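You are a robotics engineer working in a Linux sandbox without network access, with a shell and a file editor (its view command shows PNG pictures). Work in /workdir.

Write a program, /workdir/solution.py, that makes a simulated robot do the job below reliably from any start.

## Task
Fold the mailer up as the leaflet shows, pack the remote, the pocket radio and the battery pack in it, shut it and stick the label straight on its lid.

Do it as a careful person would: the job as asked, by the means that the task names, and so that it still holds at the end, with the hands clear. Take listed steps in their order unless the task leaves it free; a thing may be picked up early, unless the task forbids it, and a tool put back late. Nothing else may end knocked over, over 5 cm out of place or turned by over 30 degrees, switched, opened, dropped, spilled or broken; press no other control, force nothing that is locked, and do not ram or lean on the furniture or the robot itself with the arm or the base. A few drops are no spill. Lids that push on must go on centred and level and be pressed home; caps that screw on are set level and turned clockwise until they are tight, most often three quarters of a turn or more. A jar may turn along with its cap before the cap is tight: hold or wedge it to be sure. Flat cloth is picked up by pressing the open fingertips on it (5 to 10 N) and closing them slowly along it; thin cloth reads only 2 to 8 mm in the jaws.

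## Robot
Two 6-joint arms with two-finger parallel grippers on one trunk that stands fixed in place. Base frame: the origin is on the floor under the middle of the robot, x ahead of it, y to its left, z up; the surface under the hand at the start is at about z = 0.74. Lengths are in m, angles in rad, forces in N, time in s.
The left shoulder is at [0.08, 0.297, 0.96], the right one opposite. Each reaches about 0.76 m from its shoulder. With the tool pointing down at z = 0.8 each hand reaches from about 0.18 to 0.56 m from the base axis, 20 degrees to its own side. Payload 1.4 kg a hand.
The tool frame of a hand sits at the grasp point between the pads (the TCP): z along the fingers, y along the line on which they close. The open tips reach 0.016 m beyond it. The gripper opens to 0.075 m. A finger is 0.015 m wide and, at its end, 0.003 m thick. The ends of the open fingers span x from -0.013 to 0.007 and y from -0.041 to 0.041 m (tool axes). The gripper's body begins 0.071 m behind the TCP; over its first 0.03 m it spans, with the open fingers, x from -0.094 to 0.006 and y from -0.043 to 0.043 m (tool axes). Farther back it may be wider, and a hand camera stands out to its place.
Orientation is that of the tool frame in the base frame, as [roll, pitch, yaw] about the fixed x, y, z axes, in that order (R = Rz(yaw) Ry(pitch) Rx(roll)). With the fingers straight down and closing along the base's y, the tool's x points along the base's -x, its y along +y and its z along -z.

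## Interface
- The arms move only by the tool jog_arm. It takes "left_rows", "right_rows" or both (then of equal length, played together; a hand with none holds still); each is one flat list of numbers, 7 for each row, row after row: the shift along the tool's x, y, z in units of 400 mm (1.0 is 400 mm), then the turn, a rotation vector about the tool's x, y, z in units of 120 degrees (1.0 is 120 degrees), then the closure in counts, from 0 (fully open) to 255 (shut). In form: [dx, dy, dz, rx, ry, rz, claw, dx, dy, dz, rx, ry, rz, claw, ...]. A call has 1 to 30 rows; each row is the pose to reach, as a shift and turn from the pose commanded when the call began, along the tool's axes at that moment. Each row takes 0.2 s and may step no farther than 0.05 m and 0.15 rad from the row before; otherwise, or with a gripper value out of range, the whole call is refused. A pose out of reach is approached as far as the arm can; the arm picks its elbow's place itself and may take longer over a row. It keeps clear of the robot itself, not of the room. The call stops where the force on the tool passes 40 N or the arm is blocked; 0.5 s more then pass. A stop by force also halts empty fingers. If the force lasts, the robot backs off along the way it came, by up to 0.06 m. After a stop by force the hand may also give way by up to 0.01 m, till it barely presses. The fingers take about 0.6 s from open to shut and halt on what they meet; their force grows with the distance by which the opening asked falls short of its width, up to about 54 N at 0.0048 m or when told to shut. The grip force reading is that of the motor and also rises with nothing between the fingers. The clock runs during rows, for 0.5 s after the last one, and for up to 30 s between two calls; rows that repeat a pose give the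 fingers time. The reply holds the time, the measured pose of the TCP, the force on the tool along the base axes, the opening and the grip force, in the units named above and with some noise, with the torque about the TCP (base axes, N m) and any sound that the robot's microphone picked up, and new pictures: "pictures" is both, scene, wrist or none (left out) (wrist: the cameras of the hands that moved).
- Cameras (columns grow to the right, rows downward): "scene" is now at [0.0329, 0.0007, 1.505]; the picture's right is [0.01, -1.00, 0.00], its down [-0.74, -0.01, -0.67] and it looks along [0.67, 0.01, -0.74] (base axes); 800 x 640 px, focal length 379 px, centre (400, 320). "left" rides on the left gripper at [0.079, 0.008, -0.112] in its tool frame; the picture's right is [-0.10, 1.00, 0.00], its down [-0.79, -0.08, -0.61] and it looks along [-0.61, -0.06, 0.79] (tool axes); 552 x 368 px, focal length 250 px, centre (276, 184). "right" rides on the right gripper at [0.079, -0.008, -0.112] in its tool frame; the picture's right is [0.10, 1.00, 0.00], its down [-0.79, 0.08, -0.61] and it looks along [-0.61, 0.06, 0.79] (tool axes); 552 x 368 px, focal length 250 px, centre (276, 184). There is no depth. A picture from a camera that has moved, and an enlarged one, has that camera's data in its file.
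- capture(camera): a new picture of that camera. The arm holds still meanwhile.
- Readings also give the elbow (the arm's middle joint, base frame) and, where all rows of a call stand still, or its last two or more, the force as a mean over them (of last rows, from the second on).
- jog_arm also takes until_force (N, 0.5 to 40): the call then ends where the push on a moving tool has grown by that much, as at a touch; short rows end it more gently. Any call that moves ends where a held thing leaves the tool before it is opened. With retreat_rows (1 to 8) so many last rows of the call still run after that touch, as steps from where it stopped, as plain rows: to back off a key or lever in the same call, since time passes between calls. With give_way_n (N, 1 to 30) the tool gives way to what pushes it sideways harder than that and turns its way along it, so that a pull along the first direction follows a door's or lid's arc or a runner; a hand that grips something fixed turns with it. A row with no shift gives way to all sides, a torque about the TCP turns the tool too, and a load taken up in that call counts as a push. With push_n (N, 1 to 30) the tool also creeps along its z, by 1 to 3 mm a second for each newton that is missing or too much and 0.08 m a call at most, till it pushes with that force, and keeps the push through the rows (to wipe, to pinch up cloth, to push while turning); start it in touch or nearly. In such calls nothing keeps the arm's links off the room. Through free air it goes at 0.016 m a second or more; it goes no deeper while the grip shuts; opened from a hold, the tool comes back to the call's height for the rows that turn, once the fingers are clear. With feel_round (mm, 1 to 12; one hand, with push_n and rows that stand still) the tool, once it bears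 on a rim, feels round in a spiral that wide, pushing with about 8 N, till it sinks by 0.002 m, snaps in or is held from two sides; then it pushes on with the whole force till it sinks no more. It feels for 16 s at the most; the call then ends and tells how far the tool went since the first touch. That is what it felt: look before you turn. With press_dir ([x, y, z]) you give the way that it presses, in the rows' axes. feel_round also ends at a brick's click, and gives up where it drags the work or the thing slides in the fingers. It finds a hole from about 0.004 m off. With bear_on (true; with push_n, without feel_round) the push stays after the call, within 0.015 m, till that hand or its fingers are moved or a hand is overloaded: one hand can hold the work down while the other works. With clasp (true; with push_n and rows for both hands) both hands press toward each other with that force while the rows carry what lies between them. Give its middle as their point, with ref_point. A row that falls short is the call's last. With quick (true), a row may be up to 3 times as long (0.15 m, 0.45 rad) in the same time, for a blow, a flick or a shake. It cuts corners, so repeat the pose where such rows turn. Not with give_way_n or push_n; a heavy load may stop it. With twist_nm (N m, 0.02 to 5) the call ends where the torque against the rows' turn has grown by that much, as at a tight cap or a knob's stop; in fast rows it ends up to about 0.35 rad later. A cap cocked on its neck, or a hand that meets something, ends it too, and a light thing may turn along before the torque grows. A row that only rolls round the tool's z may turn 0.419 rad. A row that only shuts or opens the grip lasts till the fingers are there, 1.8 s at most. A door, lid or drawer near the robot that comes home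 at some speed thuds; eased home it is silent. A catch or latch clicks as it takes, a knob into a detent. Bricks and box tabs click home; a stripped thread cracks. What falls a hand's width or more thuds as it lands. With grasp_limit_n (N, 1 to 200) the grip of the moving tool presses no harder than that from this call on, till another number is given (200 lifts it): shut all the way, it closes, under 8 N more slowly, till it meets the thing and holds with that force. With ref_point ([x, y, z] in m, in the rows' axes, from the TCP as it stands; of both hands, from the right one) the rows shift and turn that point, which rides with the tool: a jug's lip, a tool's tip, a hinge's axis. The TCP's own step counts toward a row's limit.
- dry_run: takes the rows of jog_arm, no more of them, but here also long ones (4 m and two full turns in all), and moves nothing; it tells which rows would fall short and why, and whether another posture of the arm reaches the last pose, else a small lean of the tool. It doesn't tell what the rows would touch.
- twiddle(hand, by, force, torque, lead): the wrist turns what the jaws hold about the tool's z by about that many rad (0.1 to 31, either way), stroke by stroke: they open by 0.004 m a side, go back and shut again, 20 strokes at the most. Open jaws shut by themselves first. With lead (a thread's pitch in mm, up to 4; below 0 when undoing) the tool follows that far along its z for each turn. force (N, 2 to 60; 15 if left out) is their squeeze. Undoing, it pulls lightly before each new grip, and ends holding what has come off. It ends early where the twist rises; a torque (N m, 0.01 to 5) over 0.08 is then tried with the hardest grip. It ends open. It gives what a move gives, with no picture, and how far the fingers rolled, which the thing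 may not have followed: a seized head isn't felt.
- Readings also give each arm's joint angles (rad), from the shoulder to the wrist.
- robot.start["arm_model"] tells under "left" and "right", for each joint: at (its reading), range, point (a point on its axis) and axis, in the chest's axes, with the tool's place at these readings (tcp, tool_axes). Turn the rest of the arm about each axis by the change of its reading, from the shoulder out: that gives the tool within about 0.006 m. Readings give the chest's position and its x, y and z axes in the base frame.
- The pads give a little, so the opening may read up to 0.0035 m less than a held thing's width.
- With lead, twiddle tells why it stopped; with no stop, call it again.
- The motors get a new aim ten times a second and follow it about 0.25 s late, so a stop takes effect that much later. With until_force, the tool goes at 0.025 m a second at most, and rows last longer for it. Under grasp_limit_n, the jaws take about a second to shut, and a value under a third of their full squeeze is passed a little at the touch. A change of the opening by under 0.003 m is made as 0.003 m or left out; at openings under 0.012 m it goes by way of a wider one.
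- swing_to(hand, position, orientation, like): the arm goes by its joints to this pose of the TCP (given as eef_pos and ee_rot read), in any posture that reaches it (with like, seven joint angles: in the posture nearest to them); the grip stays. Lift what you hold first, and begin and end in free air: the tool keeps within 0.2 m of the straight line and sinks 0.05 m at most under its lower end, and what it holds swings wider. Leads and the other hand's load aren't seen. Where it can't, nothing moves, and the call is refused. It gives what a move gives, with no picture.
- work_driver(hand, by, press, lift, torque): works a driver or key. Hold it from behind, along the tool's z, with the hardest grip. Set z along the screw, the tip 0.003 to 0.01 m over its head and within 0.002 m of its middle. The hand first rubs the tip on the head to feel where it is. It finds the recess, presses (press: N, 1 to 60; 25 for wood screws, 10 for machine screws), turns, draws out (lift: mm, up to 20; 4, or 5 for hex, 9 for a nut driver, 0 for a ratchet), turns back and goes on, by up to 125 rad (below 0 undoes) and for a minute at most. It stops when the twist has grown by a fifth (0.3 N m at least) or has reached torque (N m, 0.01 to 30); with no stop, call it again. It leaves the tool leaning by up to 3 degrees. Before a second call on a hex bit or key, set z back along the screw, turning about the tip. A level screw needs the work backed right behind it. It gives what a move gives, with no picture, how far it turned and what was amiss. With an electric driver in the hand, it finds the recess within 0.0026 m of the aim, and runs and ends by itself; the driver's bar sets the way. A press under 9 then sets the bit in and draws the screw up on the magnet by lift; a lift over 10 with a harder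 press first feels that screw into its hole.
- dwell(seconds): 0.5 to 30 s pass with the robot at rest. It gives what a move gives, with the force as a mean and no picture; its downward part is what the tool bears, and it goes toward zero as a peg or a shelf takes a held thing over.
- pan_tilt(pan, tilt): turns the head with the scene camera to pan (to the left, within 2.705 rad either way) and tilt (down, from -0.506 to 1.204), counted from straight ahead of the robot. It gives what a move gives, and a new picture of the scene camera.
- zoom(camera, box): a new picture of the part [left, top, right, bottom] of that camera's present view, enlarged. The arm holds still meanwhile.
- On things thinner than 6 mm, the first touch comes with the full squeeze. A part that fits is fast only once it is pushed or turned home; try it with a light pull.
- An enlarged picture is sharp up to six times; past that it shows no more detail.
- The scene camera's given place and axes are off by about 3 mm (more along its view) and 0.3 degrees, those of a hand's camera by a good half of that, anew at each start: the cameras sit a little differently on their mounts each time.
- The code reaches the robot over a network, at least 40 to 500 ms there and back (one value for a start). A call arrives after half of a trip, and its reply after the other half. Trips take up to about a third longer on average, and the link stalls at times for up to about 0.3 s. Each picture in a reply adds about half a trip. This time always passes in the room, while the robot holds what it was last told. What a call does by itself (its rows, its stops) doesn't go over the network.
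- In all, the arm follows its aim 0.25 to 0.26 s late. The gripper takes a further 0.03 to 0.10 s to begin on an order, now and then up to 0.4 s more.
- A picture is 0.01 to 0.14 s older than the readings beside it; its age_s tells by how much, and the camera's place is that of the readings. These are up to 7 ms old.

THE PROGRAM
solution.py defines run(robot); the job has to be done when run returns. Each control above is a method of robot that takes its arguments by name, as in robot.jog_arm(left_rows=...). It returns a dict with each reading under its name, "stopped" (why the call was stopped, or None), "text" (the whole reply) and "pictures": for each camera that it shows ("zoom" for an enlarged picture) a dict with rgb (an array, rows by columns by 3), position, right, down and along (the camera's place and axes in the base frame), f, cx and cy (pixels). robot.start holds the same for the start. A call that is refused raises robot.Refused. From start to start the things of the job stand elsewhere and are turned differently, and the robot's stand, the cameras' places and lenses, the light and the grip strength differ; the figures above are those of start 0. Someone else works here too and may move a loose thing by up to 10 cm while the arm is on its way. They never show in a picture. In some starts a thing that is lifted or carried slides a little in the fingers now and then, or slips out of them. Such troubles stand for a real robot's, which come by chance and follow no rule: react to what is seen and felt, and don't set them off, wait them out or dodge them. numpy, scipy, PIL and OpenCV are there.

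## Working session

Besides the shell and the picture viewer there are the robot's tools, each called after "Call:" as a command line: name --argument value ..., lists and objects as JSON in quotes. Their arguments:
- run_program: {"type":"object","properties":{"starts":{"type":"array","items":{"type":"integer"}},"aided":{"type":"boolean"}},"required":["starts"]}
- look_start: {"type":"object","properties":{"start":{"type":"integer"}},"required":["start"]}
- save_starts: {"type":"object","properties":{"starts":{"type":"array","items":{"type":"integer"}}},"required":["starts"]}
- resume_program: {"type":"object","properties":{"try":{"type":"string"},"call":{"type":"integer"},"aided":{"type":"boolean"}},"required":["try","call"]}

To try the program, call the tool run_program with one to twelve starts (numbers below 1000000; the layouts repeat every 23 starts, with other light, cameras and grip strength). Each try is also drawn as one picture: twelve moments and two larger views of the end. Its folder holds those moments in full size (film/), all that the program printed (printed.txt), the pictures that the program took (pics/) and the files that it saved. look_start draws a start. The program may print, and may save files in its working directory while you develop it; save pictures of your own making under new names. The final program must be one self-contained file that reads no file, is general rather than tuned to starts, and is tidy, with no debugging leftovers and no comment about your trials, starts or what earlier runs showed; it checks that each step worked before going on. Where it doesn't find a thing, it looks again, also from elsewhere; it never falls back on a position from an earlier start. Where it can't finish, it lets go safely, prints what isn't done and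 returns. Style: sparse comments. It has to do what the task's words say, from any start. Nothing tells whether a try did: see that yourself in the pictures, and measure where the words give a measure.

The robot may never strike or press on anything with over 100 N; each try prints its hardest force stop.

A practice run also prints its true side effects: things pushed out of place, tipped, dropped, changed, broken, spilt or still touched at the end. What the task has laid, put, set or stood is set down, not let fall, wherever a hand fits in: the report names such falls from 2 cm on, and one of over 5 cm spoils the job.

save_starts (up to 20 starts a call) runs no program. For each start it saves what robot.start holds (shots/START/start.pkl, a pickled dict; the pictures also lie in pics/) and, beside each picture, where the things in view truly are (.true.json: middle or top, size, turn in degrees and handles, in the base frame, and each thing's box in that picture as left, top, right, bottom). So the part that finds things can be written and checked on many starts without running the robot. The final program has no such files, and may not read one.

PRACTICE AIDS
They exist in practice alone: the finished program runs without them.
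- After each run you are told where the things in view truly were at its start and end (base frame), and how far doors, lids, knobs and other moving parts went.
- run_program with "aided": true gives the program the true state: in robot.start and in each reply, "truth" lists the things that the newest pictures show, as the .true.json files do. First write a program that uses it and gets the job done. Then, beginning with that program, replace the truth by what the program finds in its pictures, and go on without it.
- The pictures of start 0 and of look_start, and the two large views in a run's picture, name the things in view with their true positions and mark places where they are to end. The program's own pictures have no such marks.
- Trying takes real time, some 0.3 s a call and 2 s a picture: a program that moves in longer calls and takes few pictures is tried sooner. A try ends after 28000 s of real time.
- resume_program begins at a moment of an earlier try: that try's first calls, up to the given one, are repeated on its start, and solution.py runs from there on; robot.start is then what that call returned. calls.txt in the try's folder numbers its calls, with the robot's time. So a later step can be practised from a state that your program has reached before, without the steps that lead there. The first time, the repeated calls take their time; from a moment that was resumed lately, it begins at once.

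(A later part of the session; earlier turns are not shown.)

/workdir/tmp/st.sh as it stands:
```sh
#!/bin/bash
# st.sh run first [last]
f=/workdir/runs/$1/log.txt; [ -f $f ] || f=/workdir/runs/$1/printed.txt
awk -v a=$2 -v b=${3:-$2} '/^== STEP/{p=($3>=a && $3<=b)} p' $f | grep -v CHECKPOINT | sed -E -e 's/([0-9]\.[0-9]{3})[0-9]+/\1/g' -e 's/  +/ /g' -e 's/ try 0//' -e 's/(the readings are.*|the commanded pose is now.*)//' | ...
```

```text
truly, at the end (base frame, m): mailer middle [0.415, 0.016, 0.741], turned -97.0 degrees; remote middle [0.456, 0.011, 0.751], turned 84.0 degrees; mailer inside top [0.419, 0.015, 0.743], turned -97.0 degrees; pocket radio middle [0.394, -0.012, 0.752], turned -97.0 degrees; battery pack middle [0.401, 0.07, 0.751], turned 173.0 degrees; label middle [0.594, -0.294, 0.815], turned -107.0 degrees; mailer right lid wing middle [0.401, -0.075, 0.821], turned to 89.6 degrees (shut 90.0, open 0.0); mailer right wall top middle [0.403, -0.084, 0.807], turned to 83.9 degrees (shut 90.0, open 0.0); mailer right front ear middle [0.369, -0.079, 0.772], turned to 89.6 degrees (shut 90.0, open 0.0); mailer right outer wall middle [0.403, -0.087, 0.774], turned to 89.6 degrees (shut 90.0, open 0.0)
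truly, parts that move: mailer front wall turns from 90 (shut) to 0 (open) degrees: 0 at the start, 0 to 137.3 on the way, 91 at the end; mailer right front ear turns from 90 (shut) to 0 (open) degrees: -0 at the start, -5.1 to 151.8 on the way, 89.6 at the end; mailer right outer wall turns from 90 (shut) to 0 (open) degrees: 0 at the start, -0.5 to 90.4 on the way, 89.6 at the end; mailer right wall top turns from 90 (shut) to 0 (open) degrees: 0 at the start, -0.4 to 98.2 on the way, 83.9 at the end; mailer back wall turns from 90 (shut) to 0 (open) degrees: -0 at the start, -0.9 to 148.5 on the way, 90.9 at the end; mailer right inner wall turns from 90 (shut) to 0 (open) degrees: 0 at the start, 0 to 110.1 on the way, 95.4 at the end; mailer right back ear turns from 90 (shut) to 0 (open) degrees: 0 at the start, -28.2 to 153.1 on the way, 89.6 at the end; mailer left front ear turns from 90 (shut) to 0 (open) degrees: -0 at the start, -5.1 to 153.4 on the way, 89.6 at the end
GAVE UP shut the lid ['insist:2527']

start 75: the program ran to its end; ended at 1172 s after 517 calls; force stops 0; side effects: none; picture: runs/063_start75/film.png
truly, at the start (base frame, m): mailer middle [0.459, -0.134, 0.741], turned -34.0 degrees; remote middle [0.409, 0.365, 0.748], turned -96.0 degrees; mailer inside top [0.462, -0.131, 0.743], turned -34.0 degrees; pocket radio middle [0.323, 0.372, 0.749], turned 76.0 degrees; battery pack middle [0.583, 0.233, 0.748], turned 78.0 degrees; label middle [0.461, -0.424, 0.815], turned -114.0 degrees; mailer left front ear middle [0.299, -0.142, 0.741], turned to -0.0 degrees (shut 90.0, open 0.0); mailer left outer wall middle [0.346, -0.058, 0.741], turned to 0.0 degrees (shut 90.0, open 0.0); mailer left wall top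 middle [0.317, -0.038, 0.741], turned to 0.0 degrees (shut 90.0, open 0.0); mailer left inner wall middle [0.287, -0.019, 0.741], turned to 0.0 degrees (shut 90.0, open 0.0); mailer front wall middle [0.406, -0.214, 0.741], turned to 0.0 degrees (shut 90.0, open 0.0); mailer left back ear middle [0.405, 0.017, 0.741], turned to 0.0 degrees (shut 90.0, open 0.0); mailer left lid wing middle [0.47, 0.091, 0.741], turned to 0.0 degrees (shut 90.0, open 0.0); mailer back wall middle [0.513, -0.054, 0.741], turned to -0.0 degrees (shut 90.0, open 0.0); mailer right front ear middle [0.513, -0.285, 0.741], turned to -0.0 degrees (shut 90.0, open 0.0); mailer right outer wall middle [0.572, -0.21, 0.741], turned to 0.0 degrees (shut 90.0, open 0.0)
truly, at the end (base frame, m): mailer middle [0.392, 0.044, 0.741], turned -89.0 degrees; remote middle [0.432, 0.042, 0.751], turned 93.0 degrees; pocket radio middle [0.375, 0.013, 0.752], turned -89.0 degrees; battery pack middle [0.372, 0.094, 0.751], turned 1.0 degrees; label middle [0.403, 0.018, 0.806], turned -89.0 degrees; label feeder middle [0.485, -0.435, 0.777], turned -115.0 degrees; mailer left wall top middle [0.39, 0.144, 0.807], turned to 84.4 degrees (shut 90.0, open 0.0); mailer left front ear middle [0.355, 0.143, 0.773], turned to 89.6 degrees (shut 90.0, open 0.0); mailer left outer wall middle [0.39, 0.147, 0.774], turned to 89.6 degrees (shut 90.0, open 0.0); mailer left inner wall middle [0.39, 0.14, 0.775], turned to 94.9 degrees (shut 90.0, open 0.0); mailer left lid wing middle [0.391, 0.135, 0.78], turned to 91.8 degrees (shut 90.0, open 0.0)
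truly, parts that move: mailer left front ear turns from 90 (shut) to 0 (open) degrees: -0 at the start, -3.9 to 153.4 on the way, 89.6 at the end; mailer left outer wall turns from 90 (shut) to 0 (open) degrees: 0 at the start, 0 to 90.4 on the way, 89.6 at the end; mailer left wall top turns from 90 (shut) to 0 (open) degrees: 0 at the start, -0.1 to 98.5 on the way, 84.4 at the end; mailer left inner wall turns from 90 (shut) to 0 (open) degrees: 0 at the start, -0.1 to 107.9 on the way, 94.9 at the end; mailer front wall turns from 90 (shut) to 0 (open) degrees: 0 at the start, 0 to 136.6 on the way, 89.4 at the end; mailer left back ear turns from 90 (shut) to 0 (open) degrees: 0 at the start, -23.5 to 148.3 on the way, 89.6 at the end; mailer left lid wing turns from 90 (shut) to 0 (open) degrees: 0 at the start, -1.8 to 157.6 on the way, 91.8 at the end; mailer back wall turns from 90 (shut) to 0 (open) degrees: -0 at the start, -0.6 to 146.5 on the way, 90.6 at the end
ALL DONE

start 77: the program ran to its end; ended at 1194 s after 516 calls; force stops 1, the hardest at 40 N; side effects: none; picture: runs/063_start77/film.png
truly, at the start (base frame, m): mailer middle [0.468, 0.08, 0.741], turned -149.0 degrees; remote middle [0.489, 0.441, 0.748], turned 2.0 degrees; mailer inside top [0.47, 0.077, 0.743], turned -149.0 degrees; pocket radio middle [0.337, 0.305, 0.749], turned 157.0 degrees; battery pack middle [0.465, 0.342, 0.748], turned -20.0 degrees; label middle [0.461, -0.322, 0.815], turned -127.0 degrees; mailer right inner wall middle [0.291, -0.028, 0.741], turned to 0.0 degrees (shut 90.0, open 0.0); mailer right wall top middle [0.321, -0.009, 0.741], turned to 0.0 degrees (shut 90.0, open 0.0); mailer right outer wall middle [0.352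, 0.01, 0.741], turned to 0.0 degrees (shut 90.0, open 0.0); mailer right front ear middle [0.308, 0.095, 0.741], turned to -0.0 degrees (shut 90.0, open 0.0); mailer right back ear middle [0.408, -0.068, 0.741], turned to 0.0 degrees (shut 90.0, open 0.0); mailer right lid wing middle [0.469, -0.144, 0.741], turned to 0.0 degrees (shut 90.0, open 0.0); mailer front wall middle [0.417, 0.163, 0.741], turned to 0.0 degrees (shut 90.0, open 0.0); mailer back wall middle [0.518, -0.002, 0.741], turned to -0.0 degrees (shut 90.0, open 0.0); mailer lid middle [0.568, -0.083, 0.741], turned to 0.0 degrees (shut 90.0, open 0.0); label feeder middle [0.482, -0.337, 0.777], turned -127.0 degrees
truly, at the end (base frame, m): mailer middle [0.406, 0.045, 0.741], turned -91.0 degrees; remote middle [0.446, 0.045, 0.751], turned -89.0 degrees; mailer inside top [0.41, 0.045, 0.743], turned -91.0 degrees; pocket radio middle [0.388, 0.013, 0.752], turned 90.0 degrees; battery pack middle [0.388, 0.097, 0.751], turned 179.0 degrees; label middle [0.415, 0.024, 0.806], turned -90.0 degrees; label feeder middle [0.482, -0.337, 0.777], turned -127.0 degrees; mailer left wall top middle [0.407, 0.145, 0.807], turned to 81.9 degrees (shut 90.0, open 0.0); mailer left front ear middle [0.371, 0.145, 0.773], turned to 89.6 degrees (shut 90.0, open 0.0); mailer left outer wall middle [0.407, 0.148, 0.774], turned to 89.6 degrees (shut 90.0, open 0.0); mailer left inner wall middle [0.407, 0.141, 0.775], turned to 97.4 degrees (shut 90.0, open 0.0); mailer left lid wing middle [0.408, 0.137, 0.78], turned to 89.1 degrees (shut 90.0, open 0.0)
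truly, parts that move: mailer right inner wall turns from 90 (shut) to 0 (open) degrees: 0 at the start, 0 to 111 on the way, 93.6 at the end; mailer right wall top turns from 90 (shut) to 0 (open) degrees: 0 at the start, -0.6 to 98.1 on the way, 85.7 at the end; mailer right outer wall turns from 90 (shut) to 0 (open) degrees: 0 at the start, -0.7 to 90.4 on the way, 89.6 at the end; mailer right front ear turns from 90 (shut) to 0 (open) degrees: -0 at the start, -4.5 to 151.8 on the way, 89.6 at the end; mailer right back ear turns from 90 (shut) to 0 (open) degrees: 0 at the start, -27.8 to 148.7 on the way, 89.6 at the end; mailer right lid wing turns from 90 (shut) to 0 (open) degrees: 0 at the start, -9.4 to 149.8 on the way, 89.1 at the end; mailer front wall turns from 90 (shut) to 0 (open) degrees: 0 at the start, 0 to 136.9 on the way, 89.4 at the end; mailer back wall turns from 90 (shut) to 0 (open) degrees: -0 at the start, -0.7 to 148.3 on the way, 90.7 at the end
ALL DONE

start 78: the program ran to its end; ended at 1451 s after 643 calls; force stops 1, the hardest at 40 N; side effects: none; picture: runs/063_start78/film.png
truly, at the start (base frame, m): mailer middle [0.424, -0.166, 0.741], turned -118.0 degrees; remote middle [0.683, 0.225, 0.748], turned 171.0 degrees; mailer inside top [0.427, -0.168, 0.743], turned -118.0 degrees; pocket radio middle [0.689, 0.088, 0.749], turned -171.0 degrees; battery pack middle [0.455, 0.232, 0.748], turned -128.0 degrees; label middle [0.409, -0.461, 0.815], turned -107.0 degrees; mailer right front ear middle [0.279, -0.235, 0.741], turned to -0.0 degrees (shut 90.0, open 0.0); mailer right outer wall middle [0.36, -0.286, 0.741], turned to 0.0 degrees (shut 90.0, open 0.0); mailer front wall middle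 [0.339, -0.121, 0.741], turned to 0.0 degrees (shut 90.0, open 0.0); mailer right wall top middle [0.343, -0.318, 0.741], turned to 0.0 degrees (shut 90.0, open 0.0); mailer right inner wall middle [0.327, -0.349, 0.741], turned to 0.0 degrees (shut 90.0, open 0.0); mailer right back ear middle [0.448, -0.324, 0.741], turned to 0.0 degrees (shut 90.0, open 0.0); mailer back wall middle [0.509, -0.211, 0.741], turned to -0.0 degrees (shut 90.0, open 0.0); mailer left front ear middle [0.4, -0.008, 0.741], turned to -0.0 degrees (shut 90.0, open 0.0); mailer left outer wall middle [0.488, -0.046, 0.741], turned to 0.0 degrees (shut 90.0, open 0.0); label feeder middle [0.434, -0.468, 0.777], turned -107.0 degrees
truly, at the end (base frame, m): mailer middle [0.413, 0.049, 0.741], turned -93.0 degrees; remote middle [0.452, 0.044, 0.751], turned 88.0 degrees; mailer inside top [0.417, 0.048, 0.743], turned -93.0 degrees; pocket radio middle [0.394, 0.022, 0.752], turned 87.0 degrees; battery pack middle [0.396, 0.096, 0.751], turned 177.0 degrees; label middle [0.415, 0.024, 0.806], turned -93.0 degrees; label feeder middle [0.434, -0.468, 0.777], turned -107.0 degrees; mailer left front ear middle [0.383, 0.15, 0.773], turned to 89.6 degrees (shut 90.0, open 0.0); mailer left wall top middle [0.418, 0.149, 0.807], turned to 81.6 degrees (shut 90.0, open 0.0); mailer left outer wall middle [0.418, 0.152, 0.774], turned to 89.6 degrees (shut 90.0, open 0.0)
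truly, parts that move: mailer right front ear turns from 90 (shut) to 0 (open) degrees: -0 at the start, -6.6 to 151.1 on the way, 89.6 at the end; mailer right outer wall turns from 90 (shut) to 0 (open) degrees: 0 at the start, -0.6 to 90.4 on the way, 89.6 at the end; mailer front wall turns from 90 (shut) to 0 (open) degrees: 0 at the start, 0 to 138.1 on the way, 89.4 at the end; mailer right wall top turns from 90 (shut) to 0 (open) degrees: 0 at the start, -0.4 to 97.8 on the way, 82 at the end; mailer right inner wall turns from 90 (shut) to 0 (open) degrees: 0 at the start, 0 to 106 on the way, 97.3 at the end; mailer right back ear turns from 90 (shut) to 0 (open) degrees: 0 at the start, -22.8 to 151.6 on the way, 89.6 at the end; mailer back wall turns from 90 (shut) to 0 (open) degrees: -0 at the start, -0.7 to 146.1 on the way, 90.7 at the end; mailer left front ear turns from 90 (shut) to 0 (open) degrees: -0 at the start, -6.6 to 151.4 on the way, 89.6 at the end
ALL DONE

start 82: the program ran to its end; ended at 1049 s after 492 calls; force stops 0; side effects: none; picture: runs/063_start82/film.png
truly, at the start (base frame, m): mailer middle [0.336, -0.076, 0.741], turned -77.0 degrees; remote middle [0.413, 0.374, 0.748], turned 177.0 degrees; mailer inside top [0.34, -0.075, 0.743], turned -77.0 degrees; pocket radio middle [0.288, 0.27, 0.749], turned 45.0 degrees; battery pack middle [0.471, 0.227, 0.748], turned -144.0 degrees; label middle [0.542, -0.438, 0.815], turned -72.0 degrees; mailer front wall middle [0.243, -0.099, 0.741], turned to 0.0 degrees (shut 90.0, open 0.0); mailer right outer wall middle [0.368, -0.209, 0.741], turned to 0.0 degrees (shut 90.0, open 0.0); mailer right front ear middle [0.274, -0.224, 0.741],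 turned to -0.0 degrees (shut 90.0, open 0.0); mailer back wall middle [0.43, -0.054, 0.741], turned to -0.0 degrees (shut 90.0, open 0.0); mailer left inner wall middle [0.288, 0.125, 0.741], turned to 0.0 degrees (shut 90.0, open 0.0); mailer left wall top middle [0.296, 0.091, 0.741], turned to 0.0 degrees (shut 90.0, open 0.0); mailer right wall top middle [0.376, -0.243, 0.741], turned to 0.0 degrees (shut 90.0, open 0.0); mailer left outer wall middle [0.305, 0.056, 0.741], turned to 0.0 degrees (shut 90.0, open 0.0); mailer left front ear middle [0.214, 0.027, 0.741], turned to -0.0 degrees (shut 90.0, open 0.0); mailer right back ear middle [0.459, -0.179, 0.741], turned to 0.0 degrees (shut 90.0, open 0.0)
truly, at the end (base frame, m): mailer middle [0.395, 0.051, 0.741], turned -90.0 degrees; remote middle [0.435, 0.048, 0.751], turned 91.0 degrees; pocket radio middle [0.379, 0.015, 0.752], turned -89.0 degrees; battery pack middle [0.377, 0.098, 0.751], turned 91.0 degrees; label middle [0.403, 0.027, 0.806], turned -90.0 degrees; mailer left wall top middle [0.395, 0.151, 0.807], turned to 84.7 degrees (shut 90.0, open 0.0); mailer left front ear middle [0.359, 0.151, 0.773], turned to 89.6 degrees (shut 90.0, open 0.0); mailer left outer wall middle [0.395, 0.154, 0.774], turned to 89.6 degrees (shut 90.0, open 0.0); label feeder middle [0.566, -0.431, 0.777], turned -72.0 degrees; mailer left inner wall middle [0.395, 0.147, 0.775], turned to 94.7 degrees (shut 90.0, open 0.0); mailer left lid wing middle [0.395, 0.143, 0.78], turned to 90.5 degrees (shut 90.0, open 0.0)
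truly, parts that move: mailer front wall turns from 90 (shut) to 0 (open) degrees: 0 at the start, 0 to 137.2 on the way, 89.4 at the end; mailer right outer wall turns from 90 (shut) to 0 (open) degrees: 0 at the start, -0.7 to 90.4 on the way, 89.6 at the end; mailer right front ear turns from 90 (shut) to 0 (open) degrees: -0 at the start, -4.9 to 150.2 on the way, 89.6 at the end; mailer back wall turns from 90 (shut) to 0 (open) degrees: -0 at the start, -0.7 to 146.1 on the way, 90.7 at the end; mailer left inner wall turns from 90 (shut) to 0 (open) degrees: 0 at the start, -0.1 to 102.4 on the way, 94.7 at the end; mailer left wall top turns from 90 (shut) to 0 (open) degrees: 0 at the start, -0.1 to 98.4 on the way, 84.7 at the end; mailer right wall top turns from 90 (shut) to 0 (open) degrees: 0 at the start, -0.4 to 91.2 on the way, 81 at the end; mailer left outer wall turns from 90 (shut) to 0 (open) degrees: 0 at the start, 0 to 90.4 on the way, 89.6 at the end
ALL DONE

start 85: the program ran to its end; ended at 1164 s after 544 calls; force stops 0; side effects: none; picture: runs/063_start85/film.png
truly, at the start (base frame, m): mailer middle [0.389, 0.08, 0.741], turned -97.0 degrees; remote middle [0.581, 0.38, 0.748], turned 16.0 degrees; mailer inside top [0.393, 0.079, 0.743], turned -97.0 degrees; pocket radio middle [0.405, 0.415, 0.749], turned 90.0 degrees; battery pack middle [0.562, 0.246, 0.748], turned 178.0 degrees; label middle [0.484, -0.211, 0.815], turned -111.0 degrees; mailer left front ear middle [0.311, 0.219, 0.741], turned to -0.0 degrees (shut 90.0, open 0.0); mailer left wall top middle [0.411, 0.25, 0.741], turned to 0.0 degrees (shut 90.0, open 0.0); mailer left inner wall middle [0.416, 0.285, 0.741], turned to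 0.0 degrees (shut 90.0, open 0.0); mailer left outer wall middle [0.407, 0.215, 0.741], turned to 0.0 degrees (shut 90.0, open 0.0); mailer front wall middle [0.294, 0.092, 0.741], turned to 0.0 degrees (shut 90.0, open 0.0); label feeder middle [0.509, -0.22, 0.777], turned -111.0 degrees; mailer left back ear middle [0.5, 0.195, 0.741], turned to 0.0 degrees (shut 90.0, open 0.0); mailer right inner wall middle [0.363, -0.126, 0.741], turned to 0.0 degrees (shut 90.0, open 0.0); mailer right wall top middle [0.368, -0.091, 0.741], turned to 0.0 degrees (shut 90.0, open 0.0); mailer back wall middle [0.485, 0.067, 0.741], turned to -0.0 degrees (shut 90.0, open 0.0)
truly, at the end (base frame, m): mailer middle [0.395, 0.077, 0.741], turned -89.0 degrees; remote middle [0.436, 0.078, 0.751], turned -89.0 degrees; pocket radio middle [0.376, 0.047, 0.752], turned -90.0 degrees; battery pack middle [0.374, 0.13, 0.751], turned -180.0 degrees; label middle [0.404, 0.057, 0.806], turned -89.0 degrees; mailer left wall top middle [0.395, 0.178, 0.807], turned to 85.6 degrees (shut 90.0, open 0.0); mailer left front ear middle [0.359, 0.177, 0.773], turned to 89.6 degrees (shut 90.0, open 0.0); mailer left outer wall middle [0.394, 0.181, 0.774], turned to 89.6 degrees (shut 90.0, open 0.0); mailer left inner wall middle [0.395, 0.174, 0.775], turned to 93.7 degrees (shut 90.0, open 0.0); mailer left lid wing middle [0.395, 0.169, 0.78], turned to 90.6 degrees (shut 90.0, open 0.0); label feeder middle [0.509, -0.22, 0.777], turned -111.0 degrees
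truly, parts that move: mailer left front ear turns from 90 (shut) to 0 (open) degrees: -0 at the start, -8.8 to 150.3 on the way, 89.6 at the end; mailer left wall top turns from 90 (shut) to 0 (open) degrees: 0 at the start, -0.4 to 99.6 on the way, 85.6 at the end; mailer left inner wall turns from 90 (shut) to 0 (open) degrees: 0 at the start, -0.5 to 109.4 on the way, 93.7 at the end; mailer left outer wall turns from 90 (shut) to 0 (open) degrees: 0 at the start, 0 to 90.4 on the way, 89.6 at the end; mailer front wall turns from 90 (shut) to 0 (open) degrees: 0 at the start, 0 to 139.1 on the way, 89.4 at the end; mailer left back ear turns from 90 (shut) to 0 (open) degrees: 0 at the start, -41.6 to 155.7 on the way, 89.6 at the end; mailer right inner wall turns from 90 (shut) to 0 (open) degrees: 0 at the start, 0 to 105.9 on the way, 97 at the end; mailer right wall top turns from 90 (shut) to 0 (open) degrees: 0 at the start, -0.5 to 98.3 on the way, 82.3 at the end
ALL DONE

start 87: the program ran to its end; ended at 1291 s after 559 calls; force stops 1, the hardest at 40 N; side effects: none; picture: runs/063_start87/film.png
truly, at the start (base frame, m): mailer middle [0.453, -0.076, 0.741], turned -135.0 degrees; remote middle [0.331, 0.255, 0.748], turned 85.0 degrees; mailer inside top [0.456, -0.078, 0.743], turned -135.0 degrees; pocket radio middle [0.321, 0.115, 0.749], turned -89.0 degrees; battery pack middle [0.465, 0.25, 0.748], turned -41.0 degrees; label middle [0.356, -0.505, 0.815], turned -78.0 degrees; mailer right front ear middle [0.295, -0.099, 0.741], turned to -0.0 degrees (shut 90.0, open 0.0); mailer right outer wall middle [0.357, -0.172, 0.741], turned to 0.0 degrees (shut 90.0, open 0.0); mailer right wall top middle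 [0.331, -0.197, 0.741], turned to 0.0 degrees (shut 90.0, open 0.0); mailer right inner wall middle [0.306, -0.222, 0.741], turned to 0.0 degrees (shut 90.0, open 0.0); mailer front wall middle [0.385, -0.007, 0.741], turned to 0.0 degrees (shut 90.0, open 0.0); mailer right back ear middle [0.429, -0.234, 0.741], turned to 0.0 degrees (shut 90.0, open 0.0); mailer back wall middle [0.521, -0.144, 0.741], turned to -0.0 degrees (shut 90.0, open 0.0); mailer right lid wing middle [0.506, -0.294, 0.741], turned to 0.0 degrees (shut 90.0, open 0.0); mailer left front ear middle [0.477, 0.083, 0.741], turned to -0.0 degrees (shut 90.0, open 0.0); mailer left outer wall middle [0.549, 0.02, 0.741], turned to 0.0 degrees (shut 90.0, open 0.0)
truly, at the end (base frame, m): mailer middle [0.408, 0.045, 0.741], turned -78.0 degrees; remote middle [0.447, 0.049, 0.751], turned -77.0 degrees; pocket radio middle [0.396, 0.013, 0.752], turned 102.0 degrees; battery pack middle [0.38, 0.092, 0.751], turned -169.0 degrees; label middle [0.418, 0.025, 0.806], turned -78.0 degrees; label feeder middle [0.381, -0.5, 0.777], turned -78.0 degrees; mailer left wall top middle [0.388, 0.143, 0.807], turned to 82.4 degrees (shut 90.0, open 0.0); mailer left front ear middle [0.353, 0.136, 0.773], turned to 89.6 degrees (shut 90.0, open 0.0); mailer left outer wall middle [0.387, 0.146, 0.774], turned to 89.6 degrees (shut 90.0, open 0.0); mailer left inner wall middle [0.388, 0.139, 0.775], turned to 96.9 degrees (shut 90.0, open 0.0); mailer left lid wing middle [0.39, 0.135, 0.78], turned to 89.8 degrees (shut 90.0, open 0.0)
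truly, parts that move: mailer right front ear turns from 90 (shut) to 0 (open) degrees: -0 at the start, -5 to 149.4 on the way, 89.6 at the end; mailer right outer wall turns from 90 (shut) to 0 (open) degrees: 0 at the start, -0.7 to 90.4 on the way, 89.6 at the end; mailer right wall top turns from 90 (shut) to 0 (open) degrees: 0 at the start, -0.3 to 98.3 on the way, 83.6 at the end; mailer right inner wall turns from 90 (shut) to 0 (open) degrees: 0 at the start, 0 to 106.5 on the way, 95.7 at the end; mailer front wall turns from 90 (shut) to 0 (open) degrees: 0 at the start, 0 to 137.2 on the way, 89.7 at the end; mailer right back ear turns from 90 (shut) to 0 (open) degrees: 0 at the start, -24.3 to 153.7 on the way, 89.6 at the end; mailer back wall turns from 90 (shut) to 0 (open) degrees: -0 at the start, -0.8 to 146.5 on the way, 90.7 at the end; mailer right lid wing turns from 90 (shut) to 0 (open) degrees: 0 at the start, -8.4 to 149 on the way, 89.1 at the end
ALL DONE

start 90: the program ran to its end; ended at 1120 s after 525 calls; force stops 0; side effects: none; picture: runs/063_start90/film.png
truly, at the start (base frame, m): mailer middle [0.37, -0.042, 0.741], turned -70.0 degrees; remote middle [0.383, 0.291, 0.748], turned -82.0 degrees; mailer inside top [0.374, -0.04, 0.743], turned -70.0 degrees; pocket radio middle [0.279, 0.259, 0.749], turned -178.0 degrees; battery pack middle [0.551, 0.278, 0.748], turned -56.0 degrees; label middle [0.483, -0.35, 0.815], turned -106.0 degrees; mailer front wall middle [0.28, -0.075, 0.741], turned to 0.0 degrees (shut 90.0, open 0.0); mailer right front ear middle [0.325, -0.195, 0.741], turned to -0.0 degrees (shut 90.0, open 0.0); mailer left inner wall middle [0.299, 0.153, 0.741], turned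 to 0.0 degrees (shut 90.0, open 0.0); mailer right outer wall middle [0.417, -0.169, 0.741], turned to 0.0 degrees (shut 90.0, open 0.0); mailer left front ear middle [0.236, 0.046, 0.741], turned to -0.0 degrees (shut 90.0, open 0.0); mailer left wall top middle [0.311, 0.12, 0.741], turned to 0.0 degrees (shut 90.0, open 0.0); mailer back wall middle [0.461, -0.008, 0.741], turned to -0.0 degrees (shut 90.0, open 0.0); mailer left outer wall middle [0.323, 0.086, 0.741], turned to 0.0 degrees (shut 90.0, open 0.0); mailer right wall top middle [0.429, -0.203, 0.741], turned to 0.0 degrees (shut 90.0, open 0.0); mailer left back ear middle [0.415, 0.112, 0.741], turned to 0.0 degrees (shut 90.0, open 0.0)
truly, at the end (base frame, m): mailer middle [0.392, 0.048, 0.741], turned -92.0 degrees; remote middle [0.431, 0.046, 0.751], turned 90.0 degrees; pocket radio middle [0.375, 0.017, 0.752], turned 88.0 degrees; battery pack middle [0.375, 0.1, 0.751], turned 179.0 degrees; label middle [0.401, 0.026, 0.806], turned -91.0 degrees; label feeder middle [0.508, -0.357, 0.777], turned -106.0 degrees; mailer left wall top middle [0.395, 0.148, 0.807], turned to 83.1 degrees (shut 90.0, open 0.0); mailer left front ear middle [0.359, 0.149, 0.773], turned to 89.6 degrees (shut 90.0, open 0.0); mailer left outer wall middle [0.395, 0.151, 0.774], turned to 89.6 degrees (shut 90.0, open 0.0); mailer left inner wall middle [0.395, 0.144, 0.775], turned to 96.2 degrees (shut 90.0, open 0.0); mailer left lid wing middle [0.395, 0.14, 0.78], turned to 89.1 degrees (shut 90.0, open 0.0)
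truly, parts that move: mailer front wall turns from 90 (shut) to 0 (open) degrees: 0 at the start, 0 to 137.5 on the way, 89.4 at the end; mailer right front ear turns from 90 (shut) to 0 (open) degrees: -0 at the start, -5.4 to 150.8 on the way, 89.6 at the end; mailer left inner wall turns from 90 (shut) to 0 (open) degrees: 0 at the start, 0 to 108.4 on the way, 96.2 at the end; mailer right outer wall turns from 90 (shut) to 0 (open) degrees: 0 at the start, -0.7 to 90.4 on the way, 89.6 at the end; mailer left front ear turns from 90 (shut) to 0 (open) degrees: -0 at the start, -5.4 to 150.5 on the way, 89.6 at the end; mailer left wall top turns from 90 (shut) to 0 (open) degrees: 0 at the start, -0.1 to 99.8 on the way, 83.1 at the end; mailer back wall turns from 90 (shut) to 0 (open) degrees: -0 at the start, -0.6 to 146.8 on the way, 90.7 at the end; mailer left outer wall turns from 90 (shut) to 0 (open) degrees: 0 at the start, 0 to 90.4 on the way, 89.6 at the end
ALL DONE

start 91: the program ran to its end; ended at 1184 s after 518 calls; force stops 0; side effects: none; picture: runs/063_start91/film.png
truly, at the start (base frame, m): mailer middle [0.361, 0.088, 0.741], turned -63.0 degrees; remote middle [0.274, 0.435, 0.748], turned 56.0 degrees; mailer inside top [0.365, 0.09, 0.743], turned -63.0 degrees; pocket radio middle [0.551, 0.477, 0.749], turned -37.0 degrees; battery pack middle [0.46, 0.379, 0.748], turned 178.0 degrees; label middle [0.299, -0.276, 0.815], turned -105.0 degrees; label feeder middle [0.324, -0.283, 0.777], turned -105.0 degrees; mailer left inner wall middle [0.266, 0.272, 0.741], turned to 0.0 degrees (shut 90.0, open 0.0); mailer left wall top middle [0.282, 0.241, 0.741], turned to 0.0 degrees (shut 90.0, open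 0.0); mailer left outer wall middle [0.299, 0.209, 0.741], turned to 0.0 degrees (shut 90.0, open 0.0); mailer left back ear middle [0.387, 0.246, 0.741], turned to 0.0 degrees (shut 90.0, open 0.0); mailer left front ear middle [0.218, 0.159, 0.741], turned to -0.0 degrees (shut 90.0, open 0.0); mailer left lid wing middle [0.479, 0.28, 0.741], turned to 0.0 degrees (shut 90.0, open 0.0); mailer right front ear middle [0.336, -0.07, 0.741], turned to -0.0 degrees (shut 90.0, open 0.0); mailer back wall middle [0.447, 0.133, 0.741], turned to -0.0 degrees (shut 90.0, open 0.0); mailer right inner wall middle [0.457, -0.096, 0.741], turned to 0.0 degrees (shut 90.0, open 0.0)
truly, at the end (base frame, m): mailer middle [0.412, 0.057, 0.741], turned -90.0 degrees; remote middle [0.449, 0.057, 0.751], turned -89.0 degrees; mailer inside top [0.416, 0.057, 0.743], turned -90.0 degrees; pocket radio middle [0.392, 0.03, 0.752], turned -90.0 degrees; battery pack middle [0.392, 0.11, 0.751], turned 90.0 degrees; label middle [0.418, 0.036, 0.806], turned -89.0 degrees; label feeder middle [0.324, -0.283, 0.777], turned -106.0 degrees; mailer left front ear middle [0.376, 0.157, 0.773], turned to 89.6 degrees (shut 90.0, open 0.0); mailer left wall top middle [0.412, 0.158, 0.807], turned to 81.9 degrees (shut 90.0, open 0.0); mailer left outer wall middle [0.412, 0.161, 0.774], turned to 89.6 degrees (shut 90.0, open 0.0); mailer left inner wall middle [0.412, 0.154, 0.775], turned to 97.4 degrees (shut 90.0, open 0.0); mailer left lid wing middle [0.412, 0.149, 0.78], turned to 90.1 degrees (shut 90.0, open 0.0)
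truly, parts that move: mailer left inner wall turns from 90 (shut) to 0 (open) degrees: 0 at the start, 0 to 98.5 on the way, 97.4 at the end; mailer left wall top turns from 90 (shut) to 0 (open) degrees: 0 at the start, 0 to 99 on the way, 81.9 at the end; mailer left outer wall turns from 90 (shut) to 0 (open) degrees: 0 at the start, 0 to 90.4 on the way, 89.6 at the end; mailer left back ear turns from 90 (shut) to 0 (open) degrees: 0 at the start, -30.4 to 153.6 on the way, 89.6 at the end; mailer left front ear turns from 90 (shut) to 0 (open) degrees: -0 at the start, -4.6 to 149.8 on the way, 89.6 at the end; mailer left lid wing turns from 90 (shut) to 0 (open) degrees: 0 at the start, 0 to 153.5 on the way, 90.1 at the end; mailer right front ear turns from 90 (shut) to 0 (open) degrees: -0 at the start, -4.6 to 151.5 on the way, 89.6 at the end; mailer back wall turns from 90 (shut) to 0 (open) degrees: -0 at the start, -0.8 to 148.9 on the way, 90.7 at the end
ALL DONE
```

```bash
cd /workdir && for d in runs/063_start*; do echo "## $d"; grep -E "^(GAVE|ALL DONE|CRASH)|^[a-z][a-z ]+: " $d/log.txt; done; W=170 tmp/st.sh 063_start70 5 | head -70
```

```text
## runs/063_start69
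fold a left ear in: 38 degrees short
ALL DONE
## runs/063_start70
raise the back wall: a pose is out of the left arm's reach
raise the back wall: a pose is out of the left arm's reach
raise the back wall: a pose is out of the left arm's reach
raise the back wall: a pose is out of the left arm's reach
raise the back wall: a pose is out of the left arm's reach
raise the back wall: a pose is out of the left arm's reach
GAVE UP raise the back wall ['insist:2527']
## runs/063_start72
fold a left ear in: 38 degrees short
ALL DONE
## runs/063_start74
crease the front wall: 10 degrees short
raise the back wall: 3 degrees short
fold a left ear in: 38 degrees short
shut the lid: 30 degrees short
shut the lid: 30 degrees short
shut the lid: 30 degrees short
shut the lid: 30 degrees short
shut the lid: 31 degrees short
shut the lid: 30 degrees short
GAVE UP shut the lid ['insist:2527']
## runs/063_start75
crease the front wall: 2 degrees short
fold a left ear in: 36 degrees short
ALL DONE
## runs/063_start77
crease the front wall: a hand met something
crease the front wall: 10 degrees short
fold a left ear in: 38 degrees short
fold a right ear in: 53 degrees short
ALL DONE
## runs/063_start78
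crease the front wall: 14 degrees short
crease the front wall: 9 degrees short
crease the front wall: a hand met something
crease the front wall: 5 degrees short
raise the back wall: 1 degrees short
shut the lid: 2 degrees short
shut the lid: 30 degrees short
ALL DONE
## runs/063_start82
raise the back wall: 4 degrees short
fold a left ear in: 29 degrees short
raise the right side: 11 degrees short
ALL DONE
## runs/063_start85
raise the back wall: 48 degrees short
raise the back wall: 1 degrees short
fold a left ear in: 40 degrees short
ALL DONE
## runs/063_start87
raise the back wall: 0 degrees short
fold a left ear in: 29 degrees short
lock the right side: a hand met something
shut the lid: 4 degrees short
ALL DONE
## runs/063_start90
raise the back wall: 2 degrees short
fold a left ear in: 36 degrees short
ALL DONE
## runs/063_start91
crease the front wall: 13 degrees short
raise the back wall: 1 degrees short
shut the lid: 3 degrees short
ALL DONE
== STEP 5 raise the back wall
 choose the lid l [16.0, 58.0, -30.0, 0.0] room -6 slack 0.09 wingL:-6@2/fin9 flap:-1@4/fin11
 choose a place to hold the mailer r [205.0, 10.0, 180.0, 20.0, 0.0] room -8 slack 1.10 wingR:-8@7/body1 feeder:-2@0/body12
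raise the back wall: a pose is out of the left arm's reach
118 LOOK18 share 0.90 at [407 132 -95] moved [0 -0 0] err [-3 -1 0] back:42/nan | 
 choose the lid l [16.0, 58.0, -60.0, 0.0] room -6 slack 0.04 wingL:-6@2/fin9 flap:-0@4/fin9
 choose a place to hold the mailer r [205.0, 10.0, 180.0, 20.0, 0.0] room -8 slack 1.10 wingR:-8@7/body1 feeder:-2@0/body12
raise the back wall: a pose is out of the left arm's reach
119 LOOK19 share 0.90 at [407 132 -95] moved [0 -0 0] err [-3 -1 0] back:42/nan | 
 choose the lid l [16.0, 58.0, -30.0, 0.0] room -7 slack 0.10 wingL:-7@2/fin9 flap:-3@4/fin11
 choose a place to hold the mailer r [205.0, -10.0, 180.0, 20.0, 0.0] room -8 slack 1.15 wingR:-8@6/body0 feeder:-2@0/body12
raise the back wall: a pose is out of the left arm's reach
120 LOOK20 share 0.90 at [407 132 -95] moved [-0 -0 -0] err [-3 -1 0] back:42/nan | 
 choose the lid l [24.0, 65.0, -30.0, 0.0] room -7 slack 0.13 wingL:-7@2/fin9 flap:-3@4/fin11
 choose a place to hold the mailer r [205.0, -10.0, 180.0, 20.0, 0.0] room -8 slack 1.15 wingR:-8@6/body0 feeder:-2@0/body12
raise the back wall: a pose is out of the left arm's reach
121 LOOK21 share 0.90 at [407 132 -95] moved [-0 -0 0] err [-3 -1 0] back:42/nan | 
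 choose the lid l [16.0, 58.0, -30.0, 0.0] room -7 slack 0.10 wingL:-7@2/fin9 flap:-3@4/fin11
 choose a place to hold the mailer r [205.0, -10.0, 180.0, 20.0, 0.0] room -8 slack 1.15 wingR:-8@6/body0 feeder:-2@0/body12
raise the back wall: a pose is out of the left arm's reach
122 LOOK22 share 0.90 at [407 132 -95] moved [0 -0 -0] err [-3 -1 0] back:42/nan | 
 choose the lid l [16.0, 58.0, -30.0, 0.0] room -7 slack 0.10 wingL:-7@2/fin9 flap:-3@4/fin11
 choose a place to hold the mailer r [205.0, 10.0, 180.0, 20.0, 0.0] room -8 slack 1.10 wingR:-8@7/body1 feeder:-2@0/body12
raise the back wall: a pose is out of the left arm's reach
GAVE UP raise the back wall ['insist:2527']
```

```bash
cd /workdir && W=170 tmp/st.sh 063_start74 25 26 | head -90; grep -n "def shut_lid" -B32 -A75 src/h_shut.py
```

```text
== STEP 25 turn the box for the label
 choose the label r [0.0, -1.0, 40.0, 48.0] room 24 slack 0.82
== STEP 26 shut the lid
440 LOOK67 share 0.94 at [393 39 -89] moved [-1 0 0] err [-2 0 -0] | 
 choose the tuck flap l [0.0, 38.0, 0.0] room 12 slack 0.36
 choose the lid r [0.0, 30.0, 0.0] room 15 slack 0.70
442 lead -1 43 trim [2 0 3] l [0 44 221] aim [-0 42 221] F [3 8 3] (395 39 -89) lid=0
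443 lead 10 48 trim [1 0 4] l [0 15 214] aim [-1 11 213] F [2 9 3] (395 39 -89) lid=10
444 lead 22 53 trim [-1 -0 3] l [-0 -15 200] aim [-3 -21 196] F [2 4 2] (395 39 -89) flap=50 lid=20
445 lead 33 59 trim [-4 -0 1] l [-0 -39 178] aim [-5 -47 171] F [3 5 2] (395 39 -89) flap=57 lid=31
446 lead 45 64 trim [-5 -0 -1] l [-1 -61 150] aim [-6 -66 142] F [0 2 4] (395 39 -89) flap=60 lid=44
449 tuck 48 78 trim [-1 -0 3] l [-2 -68 128] aim [-11 -61 124] F [2 0 2] (395 39 -89) flap=66 lid=53
449 r [-0 43 86] aim [3 36 82] F [-1 2 2] (395 39 -89) 
450 tuck 50 92 trim [1 0 4] l [-3 -62 119] aim [-14 -43 120] F [1 -3 4] (395 39 -89) flap=85
450 r [-0 42 85] aim [6 27 74] F [-2 4 3] (395 39 -89) 
451 tuck 52 104 trim [0 0 5] l [-9 -54 108] aim [-14 -28 122] F [-0 -4 3] (404 40 -92) flap=82 lid=64
451 r [-0 43 83] aim [10 13 63] F [-2 6 5] (404 40 -92) 
452 tuck 54 113 trim [2 0 9] l [-10 -53 98] aim [-12 -19 128] F [-0 -7 3] (406 40 -93) lid=69
452 r [0 41 80] aim [16 -3 51] F [-0 7 7] (406 40 -93) 
453 tuck 56 114 trim [5 0 12] l [-11 -54 96] aim [-12 -16 130] F [-1 -8 1] (406 40 -93) 
453 r [0 40 79] aim [21 -15 43] F [6 -1 8] (406 40 -93) 
454 tuck 62 113 trim [-19 -0 -11] l [-9 -26 116] aim [-10 -17 124] F [-0 -2 0] (391 42 -94) lid=87 flap=45
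454 r [-1 19 70] aim [27 -33 32] F [-0 6 10] (391 42 -94) 
455 tuck 68 112 trim [-25 -0 -23] l [-8 -43 89] aim [-8 -42 92] F [0 1 2] (391 42 -94) 
455 r [-1 19 70] aim [30 -36 27] F [-0 4 14] (391 42 -94) 
456 tuck 73 108 trim [-25 -1 -25] l [-6 -49 75] aim [-7 -52 69] F [-1 1 6] (391 42 -94) 
456 r [-0 19 69] aim [33 -34 22] F [-1 5 16] (391 42 -94) 
458 over l [-26 -20 126] aim [-25 -19 126] F [-3 -5 -0] (391 42 -94) 
461 home l [-26 -36 73] aim [-48 -66 40] F [-1 -1 8] (391 42 -94) flap=42
465 LOOK68 share 0.94 at [388 43 -94] moved [-5 3 -5] err [-3 1 0] lid:56/nan flap:39/nan | 
shut the lid: 30 degrees short
 choose the tuck flap l [0.0, 30.0, 0.0] room 13 slack 0.38
 choose the lid r [0.0, 30.0, 0.0] room 16 slack 0.78
467 lead 56 39 trim [2 -0 3] l [-2 -84 132] aim [-2 -82 133] F [1 -1 2] (391 42 -94) lid=55
468 lead 56 45 trim [3 -0 5] l [-3 -83 129] aim [-2 -79 131] F [0 0 1] (391 42 -94) flap=45
469 lead 57 51 trim [3 -0 5] l [-2 -81 125] aim [-3 -78 126] F [1 1 3] (391 42 -94) flap=48 lid=58
470 lead 57 58 trim [3 -0 5] l [-4 -81 119] aim [-4 -76 121] F [1 1 2] (391 42 -94) 
471 lead 58 64 trim [2 -0 5] l [-5 -78 114] aim [-4 -73 116] F [-1 -4 1] (391 42 -94) lid=63
474 tuck 58 78 trim [-5 0 2] l [-6 -66 110] aim [-7 -62 110] F [5 4 0] (391 42 -94) lid=68
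474 r [1 32 84] aim [4 28 79] F [1 -1 1] (391 42 -94) 
475 tuck 58 92 trim [-17 1 -5] l [-8 -53 108] aim [-9 -53 108] F [1 2 0] (391 42 -94) lid=74
475 r [0 29 80] aim [7 21 72] F [-1 1 2] (391 42 -94) 
476 tuck 58 104 trim [-24 2 -12] l [-8 -51 104] aim [-8 -50 107] F [0 1 2] (391 42 -94) lid=80
476 r [0 26 76] aim [13 8 62] F [5 -2 3] (391 42 -94) 
477 tuck 58 113 trim [-25 2 -21] l [-7 -48 103] aim [-7 -47 106] F [2 3 -2] (390 42 -94) lid=87
477 r [2 21 72] aim [20 -7 51] F [-3 6 5] (390 42 -94) 
478 tuck 58 114 trim [-25 2 -25] l [-9 -47 97] aim [-7 -47 99] F [1 1 3] (390 42 -94) 
478 r [3 20 71] aim [24 -18 43] F [1 1 8] (390 42 -94) 
479 tuck 62 113 trim [-25 3 -25] l [-7 -51 87] aim [-6 -49 88] F [-2 -0 4] (389 42 -94) flap=45
479 r [2 18 71] aim [32 -35 32] F [-2 7 11] (389 42 -94) 
480 tuck 68 112 trim [-25 3 -25] l [-5 -51 76] aim [-5 -51 78] F [0 1 4] (389 42 -94) 
480 r [2 18 70] aim [36 -39 26] F [-1 7 14] (389 42 -94) 
481 tuck 73 108 trim [-25 4 -25] l [-2 -49 75] aim [-4 -54 67] F [1 -1 4] (389 42 -94) flap=41
481 r [3 18 70] aim [38 -35 22] F [-0 4 14] (389 42 -94) 
483 over l [-26 -24 123] aim [-25 -23 124] F [-1 -4 -2] (389 42 -94) 
486 home l [-28 -40 73] aim [-45 -69 40] F [-3 -3 13] (396 37 -94) flap=33
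490 LOOK69 share 0.95 at [393 38 -94] moved [5 -5 -0] err [-3 1 -0] lid:56/nan flap:38/nan | 
shut the lid: 30 degrees short
 choose the tuck flap l [0.0, 30.0, 0.0] room 13 slack 0.40
 choose the lid r [0.0, 30.0, 0.0] room 16 slack 0.77
492 lead 56 38 trim [3 -0 3] l [-2 -85 132] aim [-2 -83 133] F [-1 -1 1] (396 37 -94) flap=42 lid=56
493 lead 56 45 trim [4 -0 4] l [-3 -83 129] aim [-2 -79 131] F [-0 -0 1] (396 37 -94) flap=45
494 lead 57 51 trim [5 -0 6] l [-3 -83 122] aim [-3 -78 126] F [0 1 1] (396 37 -94) lid=59
495 lead 57 58 trim [4 -0 6] l [-5 -80 119] aim [-4 -75 122] F [1 1 1] (396 37 -94) flap=49
496 lead 58 64 trim [2 -0 6] l [-5 -78 115] aim [-4 -73 117] F [2 4 1] (396 37 -94) lid=63
499 tuck 58 78 trim [-6 0 2] l [-8 -65 110] aim [-7 -62 110] F [2 5 -1] (396 37 -94) lid=69
499 r [1 30 84] aim [4 26 80] F [-2 2 2] (396 37 -94) 
500 tuck 58 92 trim [-17 1 -5] l [-10 -54 108] aim [-9 -54 108] F [2 4 -1] (396 37 -94) lid=74
500 r [1 28 80] aim [7 19 73] F [-1 2 3] (396 37 -94) 
501 tuck 58 104 trim [-24 2 -13] l [-9 -52 104] aim [-8 -51 107] F [-2 1 3] (396 37 -94) lid=82
501 r [1 25 75] aim [12 6 63] F [-1 4 3] (396 37 -94) 
502 tuck 58 113 trim [-25 2 -22] l [-8 -48 103] aim [-7 -47 105] F [0 1 4] (394 36 -95) lid=86
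502 r [3 19 72] aim [19 -9 52] F [-2 5 5] (394 36 -95) 
503 tuck 58 114 trim [-25 3 -25] l [-8 -49 96] aim [-7 -47 98] F [-2 -0 4] (393 36 -95) 
503 r [3 18 71] aim [24 -19 45] F [-2 6 8] (393 36 -95) 
504 tuck 62 113 trim [-25 3 -25] l [-7 -51 86] aim [-6 -49 88] F [-0 0 2] (393 36 -95) flap=45
504 r [3 16 70] aim [32 -37 33] F [-1 8 11] (393 36 -95) 
505 tuck 68 112 trim [-25 3 -25] l [-6 -51 77] aim [-5 -51 78] F [0 -0 2] (393 36 -95) 
505 r [3 16 70] aim [36 -41 27] F [1 6 13] (393 36 -95) 
506 tuck 73 108 trim [-25 4 -25] l [-3 -50 75] aim [-4 -54 67] F [-1 -1 5] (393 36 -95) flap=41
506 r [3 16 70] aim [38 -37 22] F [0 5 14] (393 36 -95) 
508 over l [-27 -24 121] aim [-25 -23 124] F [-2 -6 -0] (393 36 -95) 
511 home l [-26 -39 72] aim [-45 -69 39] F [-3 -3 12] (401 31 -95) flap=34
515 LOOK70 share 0.95 at [399 32 -95] moved [6 -6 -1] err [-2 1 -0] lid:56/nan flap:38/nan | 
shut the lid: 30 degrees short
 choose the tuck flap l [0.0, 30.0, 0.0] room 13 slack 0.43
 choose the lid r [0.0, 30.0, 0.0] room 16 slack 0.78
517 lead 56 38 trim [2 -0 3] l [-2 -85 132] aim [-2 -83 133] F [1 -0 1] (401 31 -95) flap=42 lid=56
518 lead 56 44 trim [3 -0 3] l [-1 -84 129] aim [-2 -81 130] F [-1 -1 0] (401 31 -95) 
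519 lead 57 51 trim [4 -0 4] l [-2 -83 123] aim [-3 -79 124] F [0 1 3] (401 31 -95) flap=47 lid=59
43-        gap = gap or (40 * sin(angle) + 8) / 1000
44-        return inward(job, arm, (92 + 40 * cos(angle) + out, 70 - 500 * gap, 140), 180, tilt, roll), claw_for(gap)
45-    first = job.angles[wing] - 8
46-    option, _ = choose(job, arm, lambda *o: [pinch(first, *o, 22)[0], pinch(160, *o)[0]], ((55, 62, 48, 40), (0, 180)), [{}, {}], 0.03, holder.balls(holder.q, 0),
47-                       'a wing', [wing])
48-    go(job, arm, *pinch(first, *option, 22))
49-    for part in ((first, 75, 90), (110, 130), (145, 160)):
50-        bot.move({arm: [pinch(a, *option) for a in part]}, speed=0.08, rest=2)
51-        say(job, arm, f'pinch {part[-1]} {arm.gap}')
52-    bot.wait(5)
53-    bot.move({arm: [pinch(145, *option, 0, 0.04), pinch(125, *option, 0, 0.075)]}, speed=0.05, rest=2)
54-    bot.move({arm: pinch(65, *option, 22, 0.075)}, speed=0.12)
55-    job.look(**{wing: 90})
56-
57-
58-def fold_wing(job, arm):
59-    s, letter = side_of(job, arm)
60-    if job.angles['wing' + letter] < 50:
61-        twist(job, arm, 'wing' + letter, (s * 120, 203), [-90 - s * tilt for tilt in (70, 62, 55)], 130)
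62-    pinch_wing(job, arm)
63-
64-
65-def fold_flap(job, arm):
66-    twist(job, arm, 'flap', (30, 282), (-135, -120, -150), 100)
67-
68-
69-def fingertip_on(job, arm, panel, y, lean, side, roll, **angles):
70-    """Shut fingertips on the middle line of a panel's outer face; the hand leans to its own side and toward the front."""
71-    T = inward(job, arm, job.on(panel, 0, y, 0, **angles), 180, side, roll)
72-    return touching(hinge(apply(T, [0, 0, TIP]), job.way(1, 0, 0), rad(lean)) @ T, job.normal(panel, **angles))
73-
74-
75:def shut_lid(job):
76-    """The left hand leads the lid down by its flap and tucks the flap in behind the front wall, while the right bears on the lid's hinge."""
77-    bot, left, right = job.bot, job.left, job.right
78-    first = job.angles['lid'], job.angles['flap']
79-    lead = np.linspace(first, (max(45, first[0] + 2), 64), 5)
80-    tuck = [(max(lid, lead[-1, 0]), flap) for lid, flap in ((48, 78), (50, 92), (52, 104), (54, 113), (56, 114), (62, 113), (68, 112), (73, 108))]
81-    trimming = 0.8 * job.B[:3, 1:3] @ job.B[:3, 1:3].T
82-
83-    def pusher(lid, flap, more, *turn):
84-        return fingertip_on(job, left, 'flap', 293, np.interp(lid + flap, (50, 120, 180), (0, 10, 45)) + more, *turn, lid=lid, flap=flap)
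85-
86-    def presser(lid, more, *turn):
87-        return shifted(fingertip_on(job, left, 'lid', 232, 30 + more, *turn, lid=lid), job.way(-0.025, 0, 0))
88-
89-    def brace(lid, *turn):
90-        return fingertip_on(job, right, 'lid', 159 + 2 * min(job.tries, 2), *turn, lid=lid)
91-
92-    def on_flap(lid, flap):
93-        return pusher(lid, flap, *lefts), np.interp(flap, (45, 64, 92, 114), (1, 2.5, 7, 9)) * job.normal('flap', lid=lid, flap=flap)
94-
95-    def bearing(lid, force, slope=58):
96-        return right.pressing(brace(lid, *rights), force * job.normal('lid', lid=slope))
97-    arc = [lead[-1], *tuck[1::2]]
98-    states = [{'lid': lid, 'flap': flap} for lid, flap in arc]
99-    lefts, swept = choose(job, left, lambda *o: [pusher(*p, *o) for p in (first, *arc)] + [presser(lid, *o) for lid in (58, 90)],
100-                          ((0, 8, -8), (30, 38, 20, 46), (0, 180)), [{}, *states, *[{'lid': lid, 'flap': 90} for lid in (62, 90)]], name='the tuck flap')
101-    rights, _ = choose(job, right, lambda *o: [shifted(brace(lid, *o), h * UP) for lid, h in ((45, 0.03), (45, 0), (90, 0))],
102-                       ((10, 20, 0, -10), (30, 38, 20, 46), (0, -45, 180)), [{'lid': lid} for lid in (45, 45, 90)], 0, np.delete(swept, (0, -2), 0), 'the lid')
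103-    go(job, left, shifted(pusher(*first, *lefts), -0.02 * job.normal('flap')), SHUT)
104-    for lid, flap in lead:
105-        bot.steer({left: on_flap(lid, flap)}, trimming, speed=0.08)
106-        say(job, left, f'lead {lid:.0f} {flap:.0f} trim {_f(left.trim * 1e3)}')
107-    job.angles.update(states[0])
108-    go(job, right, shifted(brace(lid, *rights), 0.02 * UP), SHUT)
109-    bot.move({right: [brace(lid, *rights), bearing(lid, 1.5)]}, speed=0.08)
110-    braced = job.tip_of(right)[1]
111-    for (lid, flap), force in zip(tuck, (2, 3.5, 6, 9, 11, 14, 15, 15)):
112-        bot.steer({left: on_flap(lid, flap)}, trimming, {right: bearing(lid, force, max(58, lid - 8))}, speed=0.06)
113-        say(job, left, f'tuck {lid:.0f} {flap} trim {_f(left.trim * 1e3)}')
114-        say(job, right, '    ')
115-    if job.tip_of(right)[1] > braced + 6:
116-        job.angles.update(lid=30, flap=65)
117-        raise Trouble('the lid sprang back')
118-    bot.move({left: [pusher(73, 99, *lefts), shifted(pusher(73, 99, *lefts), job.way(0, -0.025, 0.028))], right: bearing(74, 13, 80)}, speed=0.06)
119-    bot.move({left: [shifted(presser(58, *lefts), job.way(0, -0.045, 0.005)), presser(58, *lefts)]})
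120-    job.angles.update(lid=72, flap=98)
121-    say(job, left, 'over')
122-    bot.move({left: [presser(80, *lefts), left.pressing(presser(90, *lefts), -8 * UP)], right: [bearing(80, 9, 88), brace(85, *rights)]}, speed=0.06)
123-    bot.move({right: shifted(brace(85, *rights), 0.05 * UP)})
124-    bot.wait(5)
125-    say(job, left, 'home')
126-    bot.move({left: [presser(lid, *lefts) for lid in (90, 75, 55)]}, speed=0.1)
127-    job.angles.update(lid=58, flap=45)
128-    job.free_view()
129-    job.look(failed={'lid': 56, 'flap': 45}, lid=90, flap=90)
```

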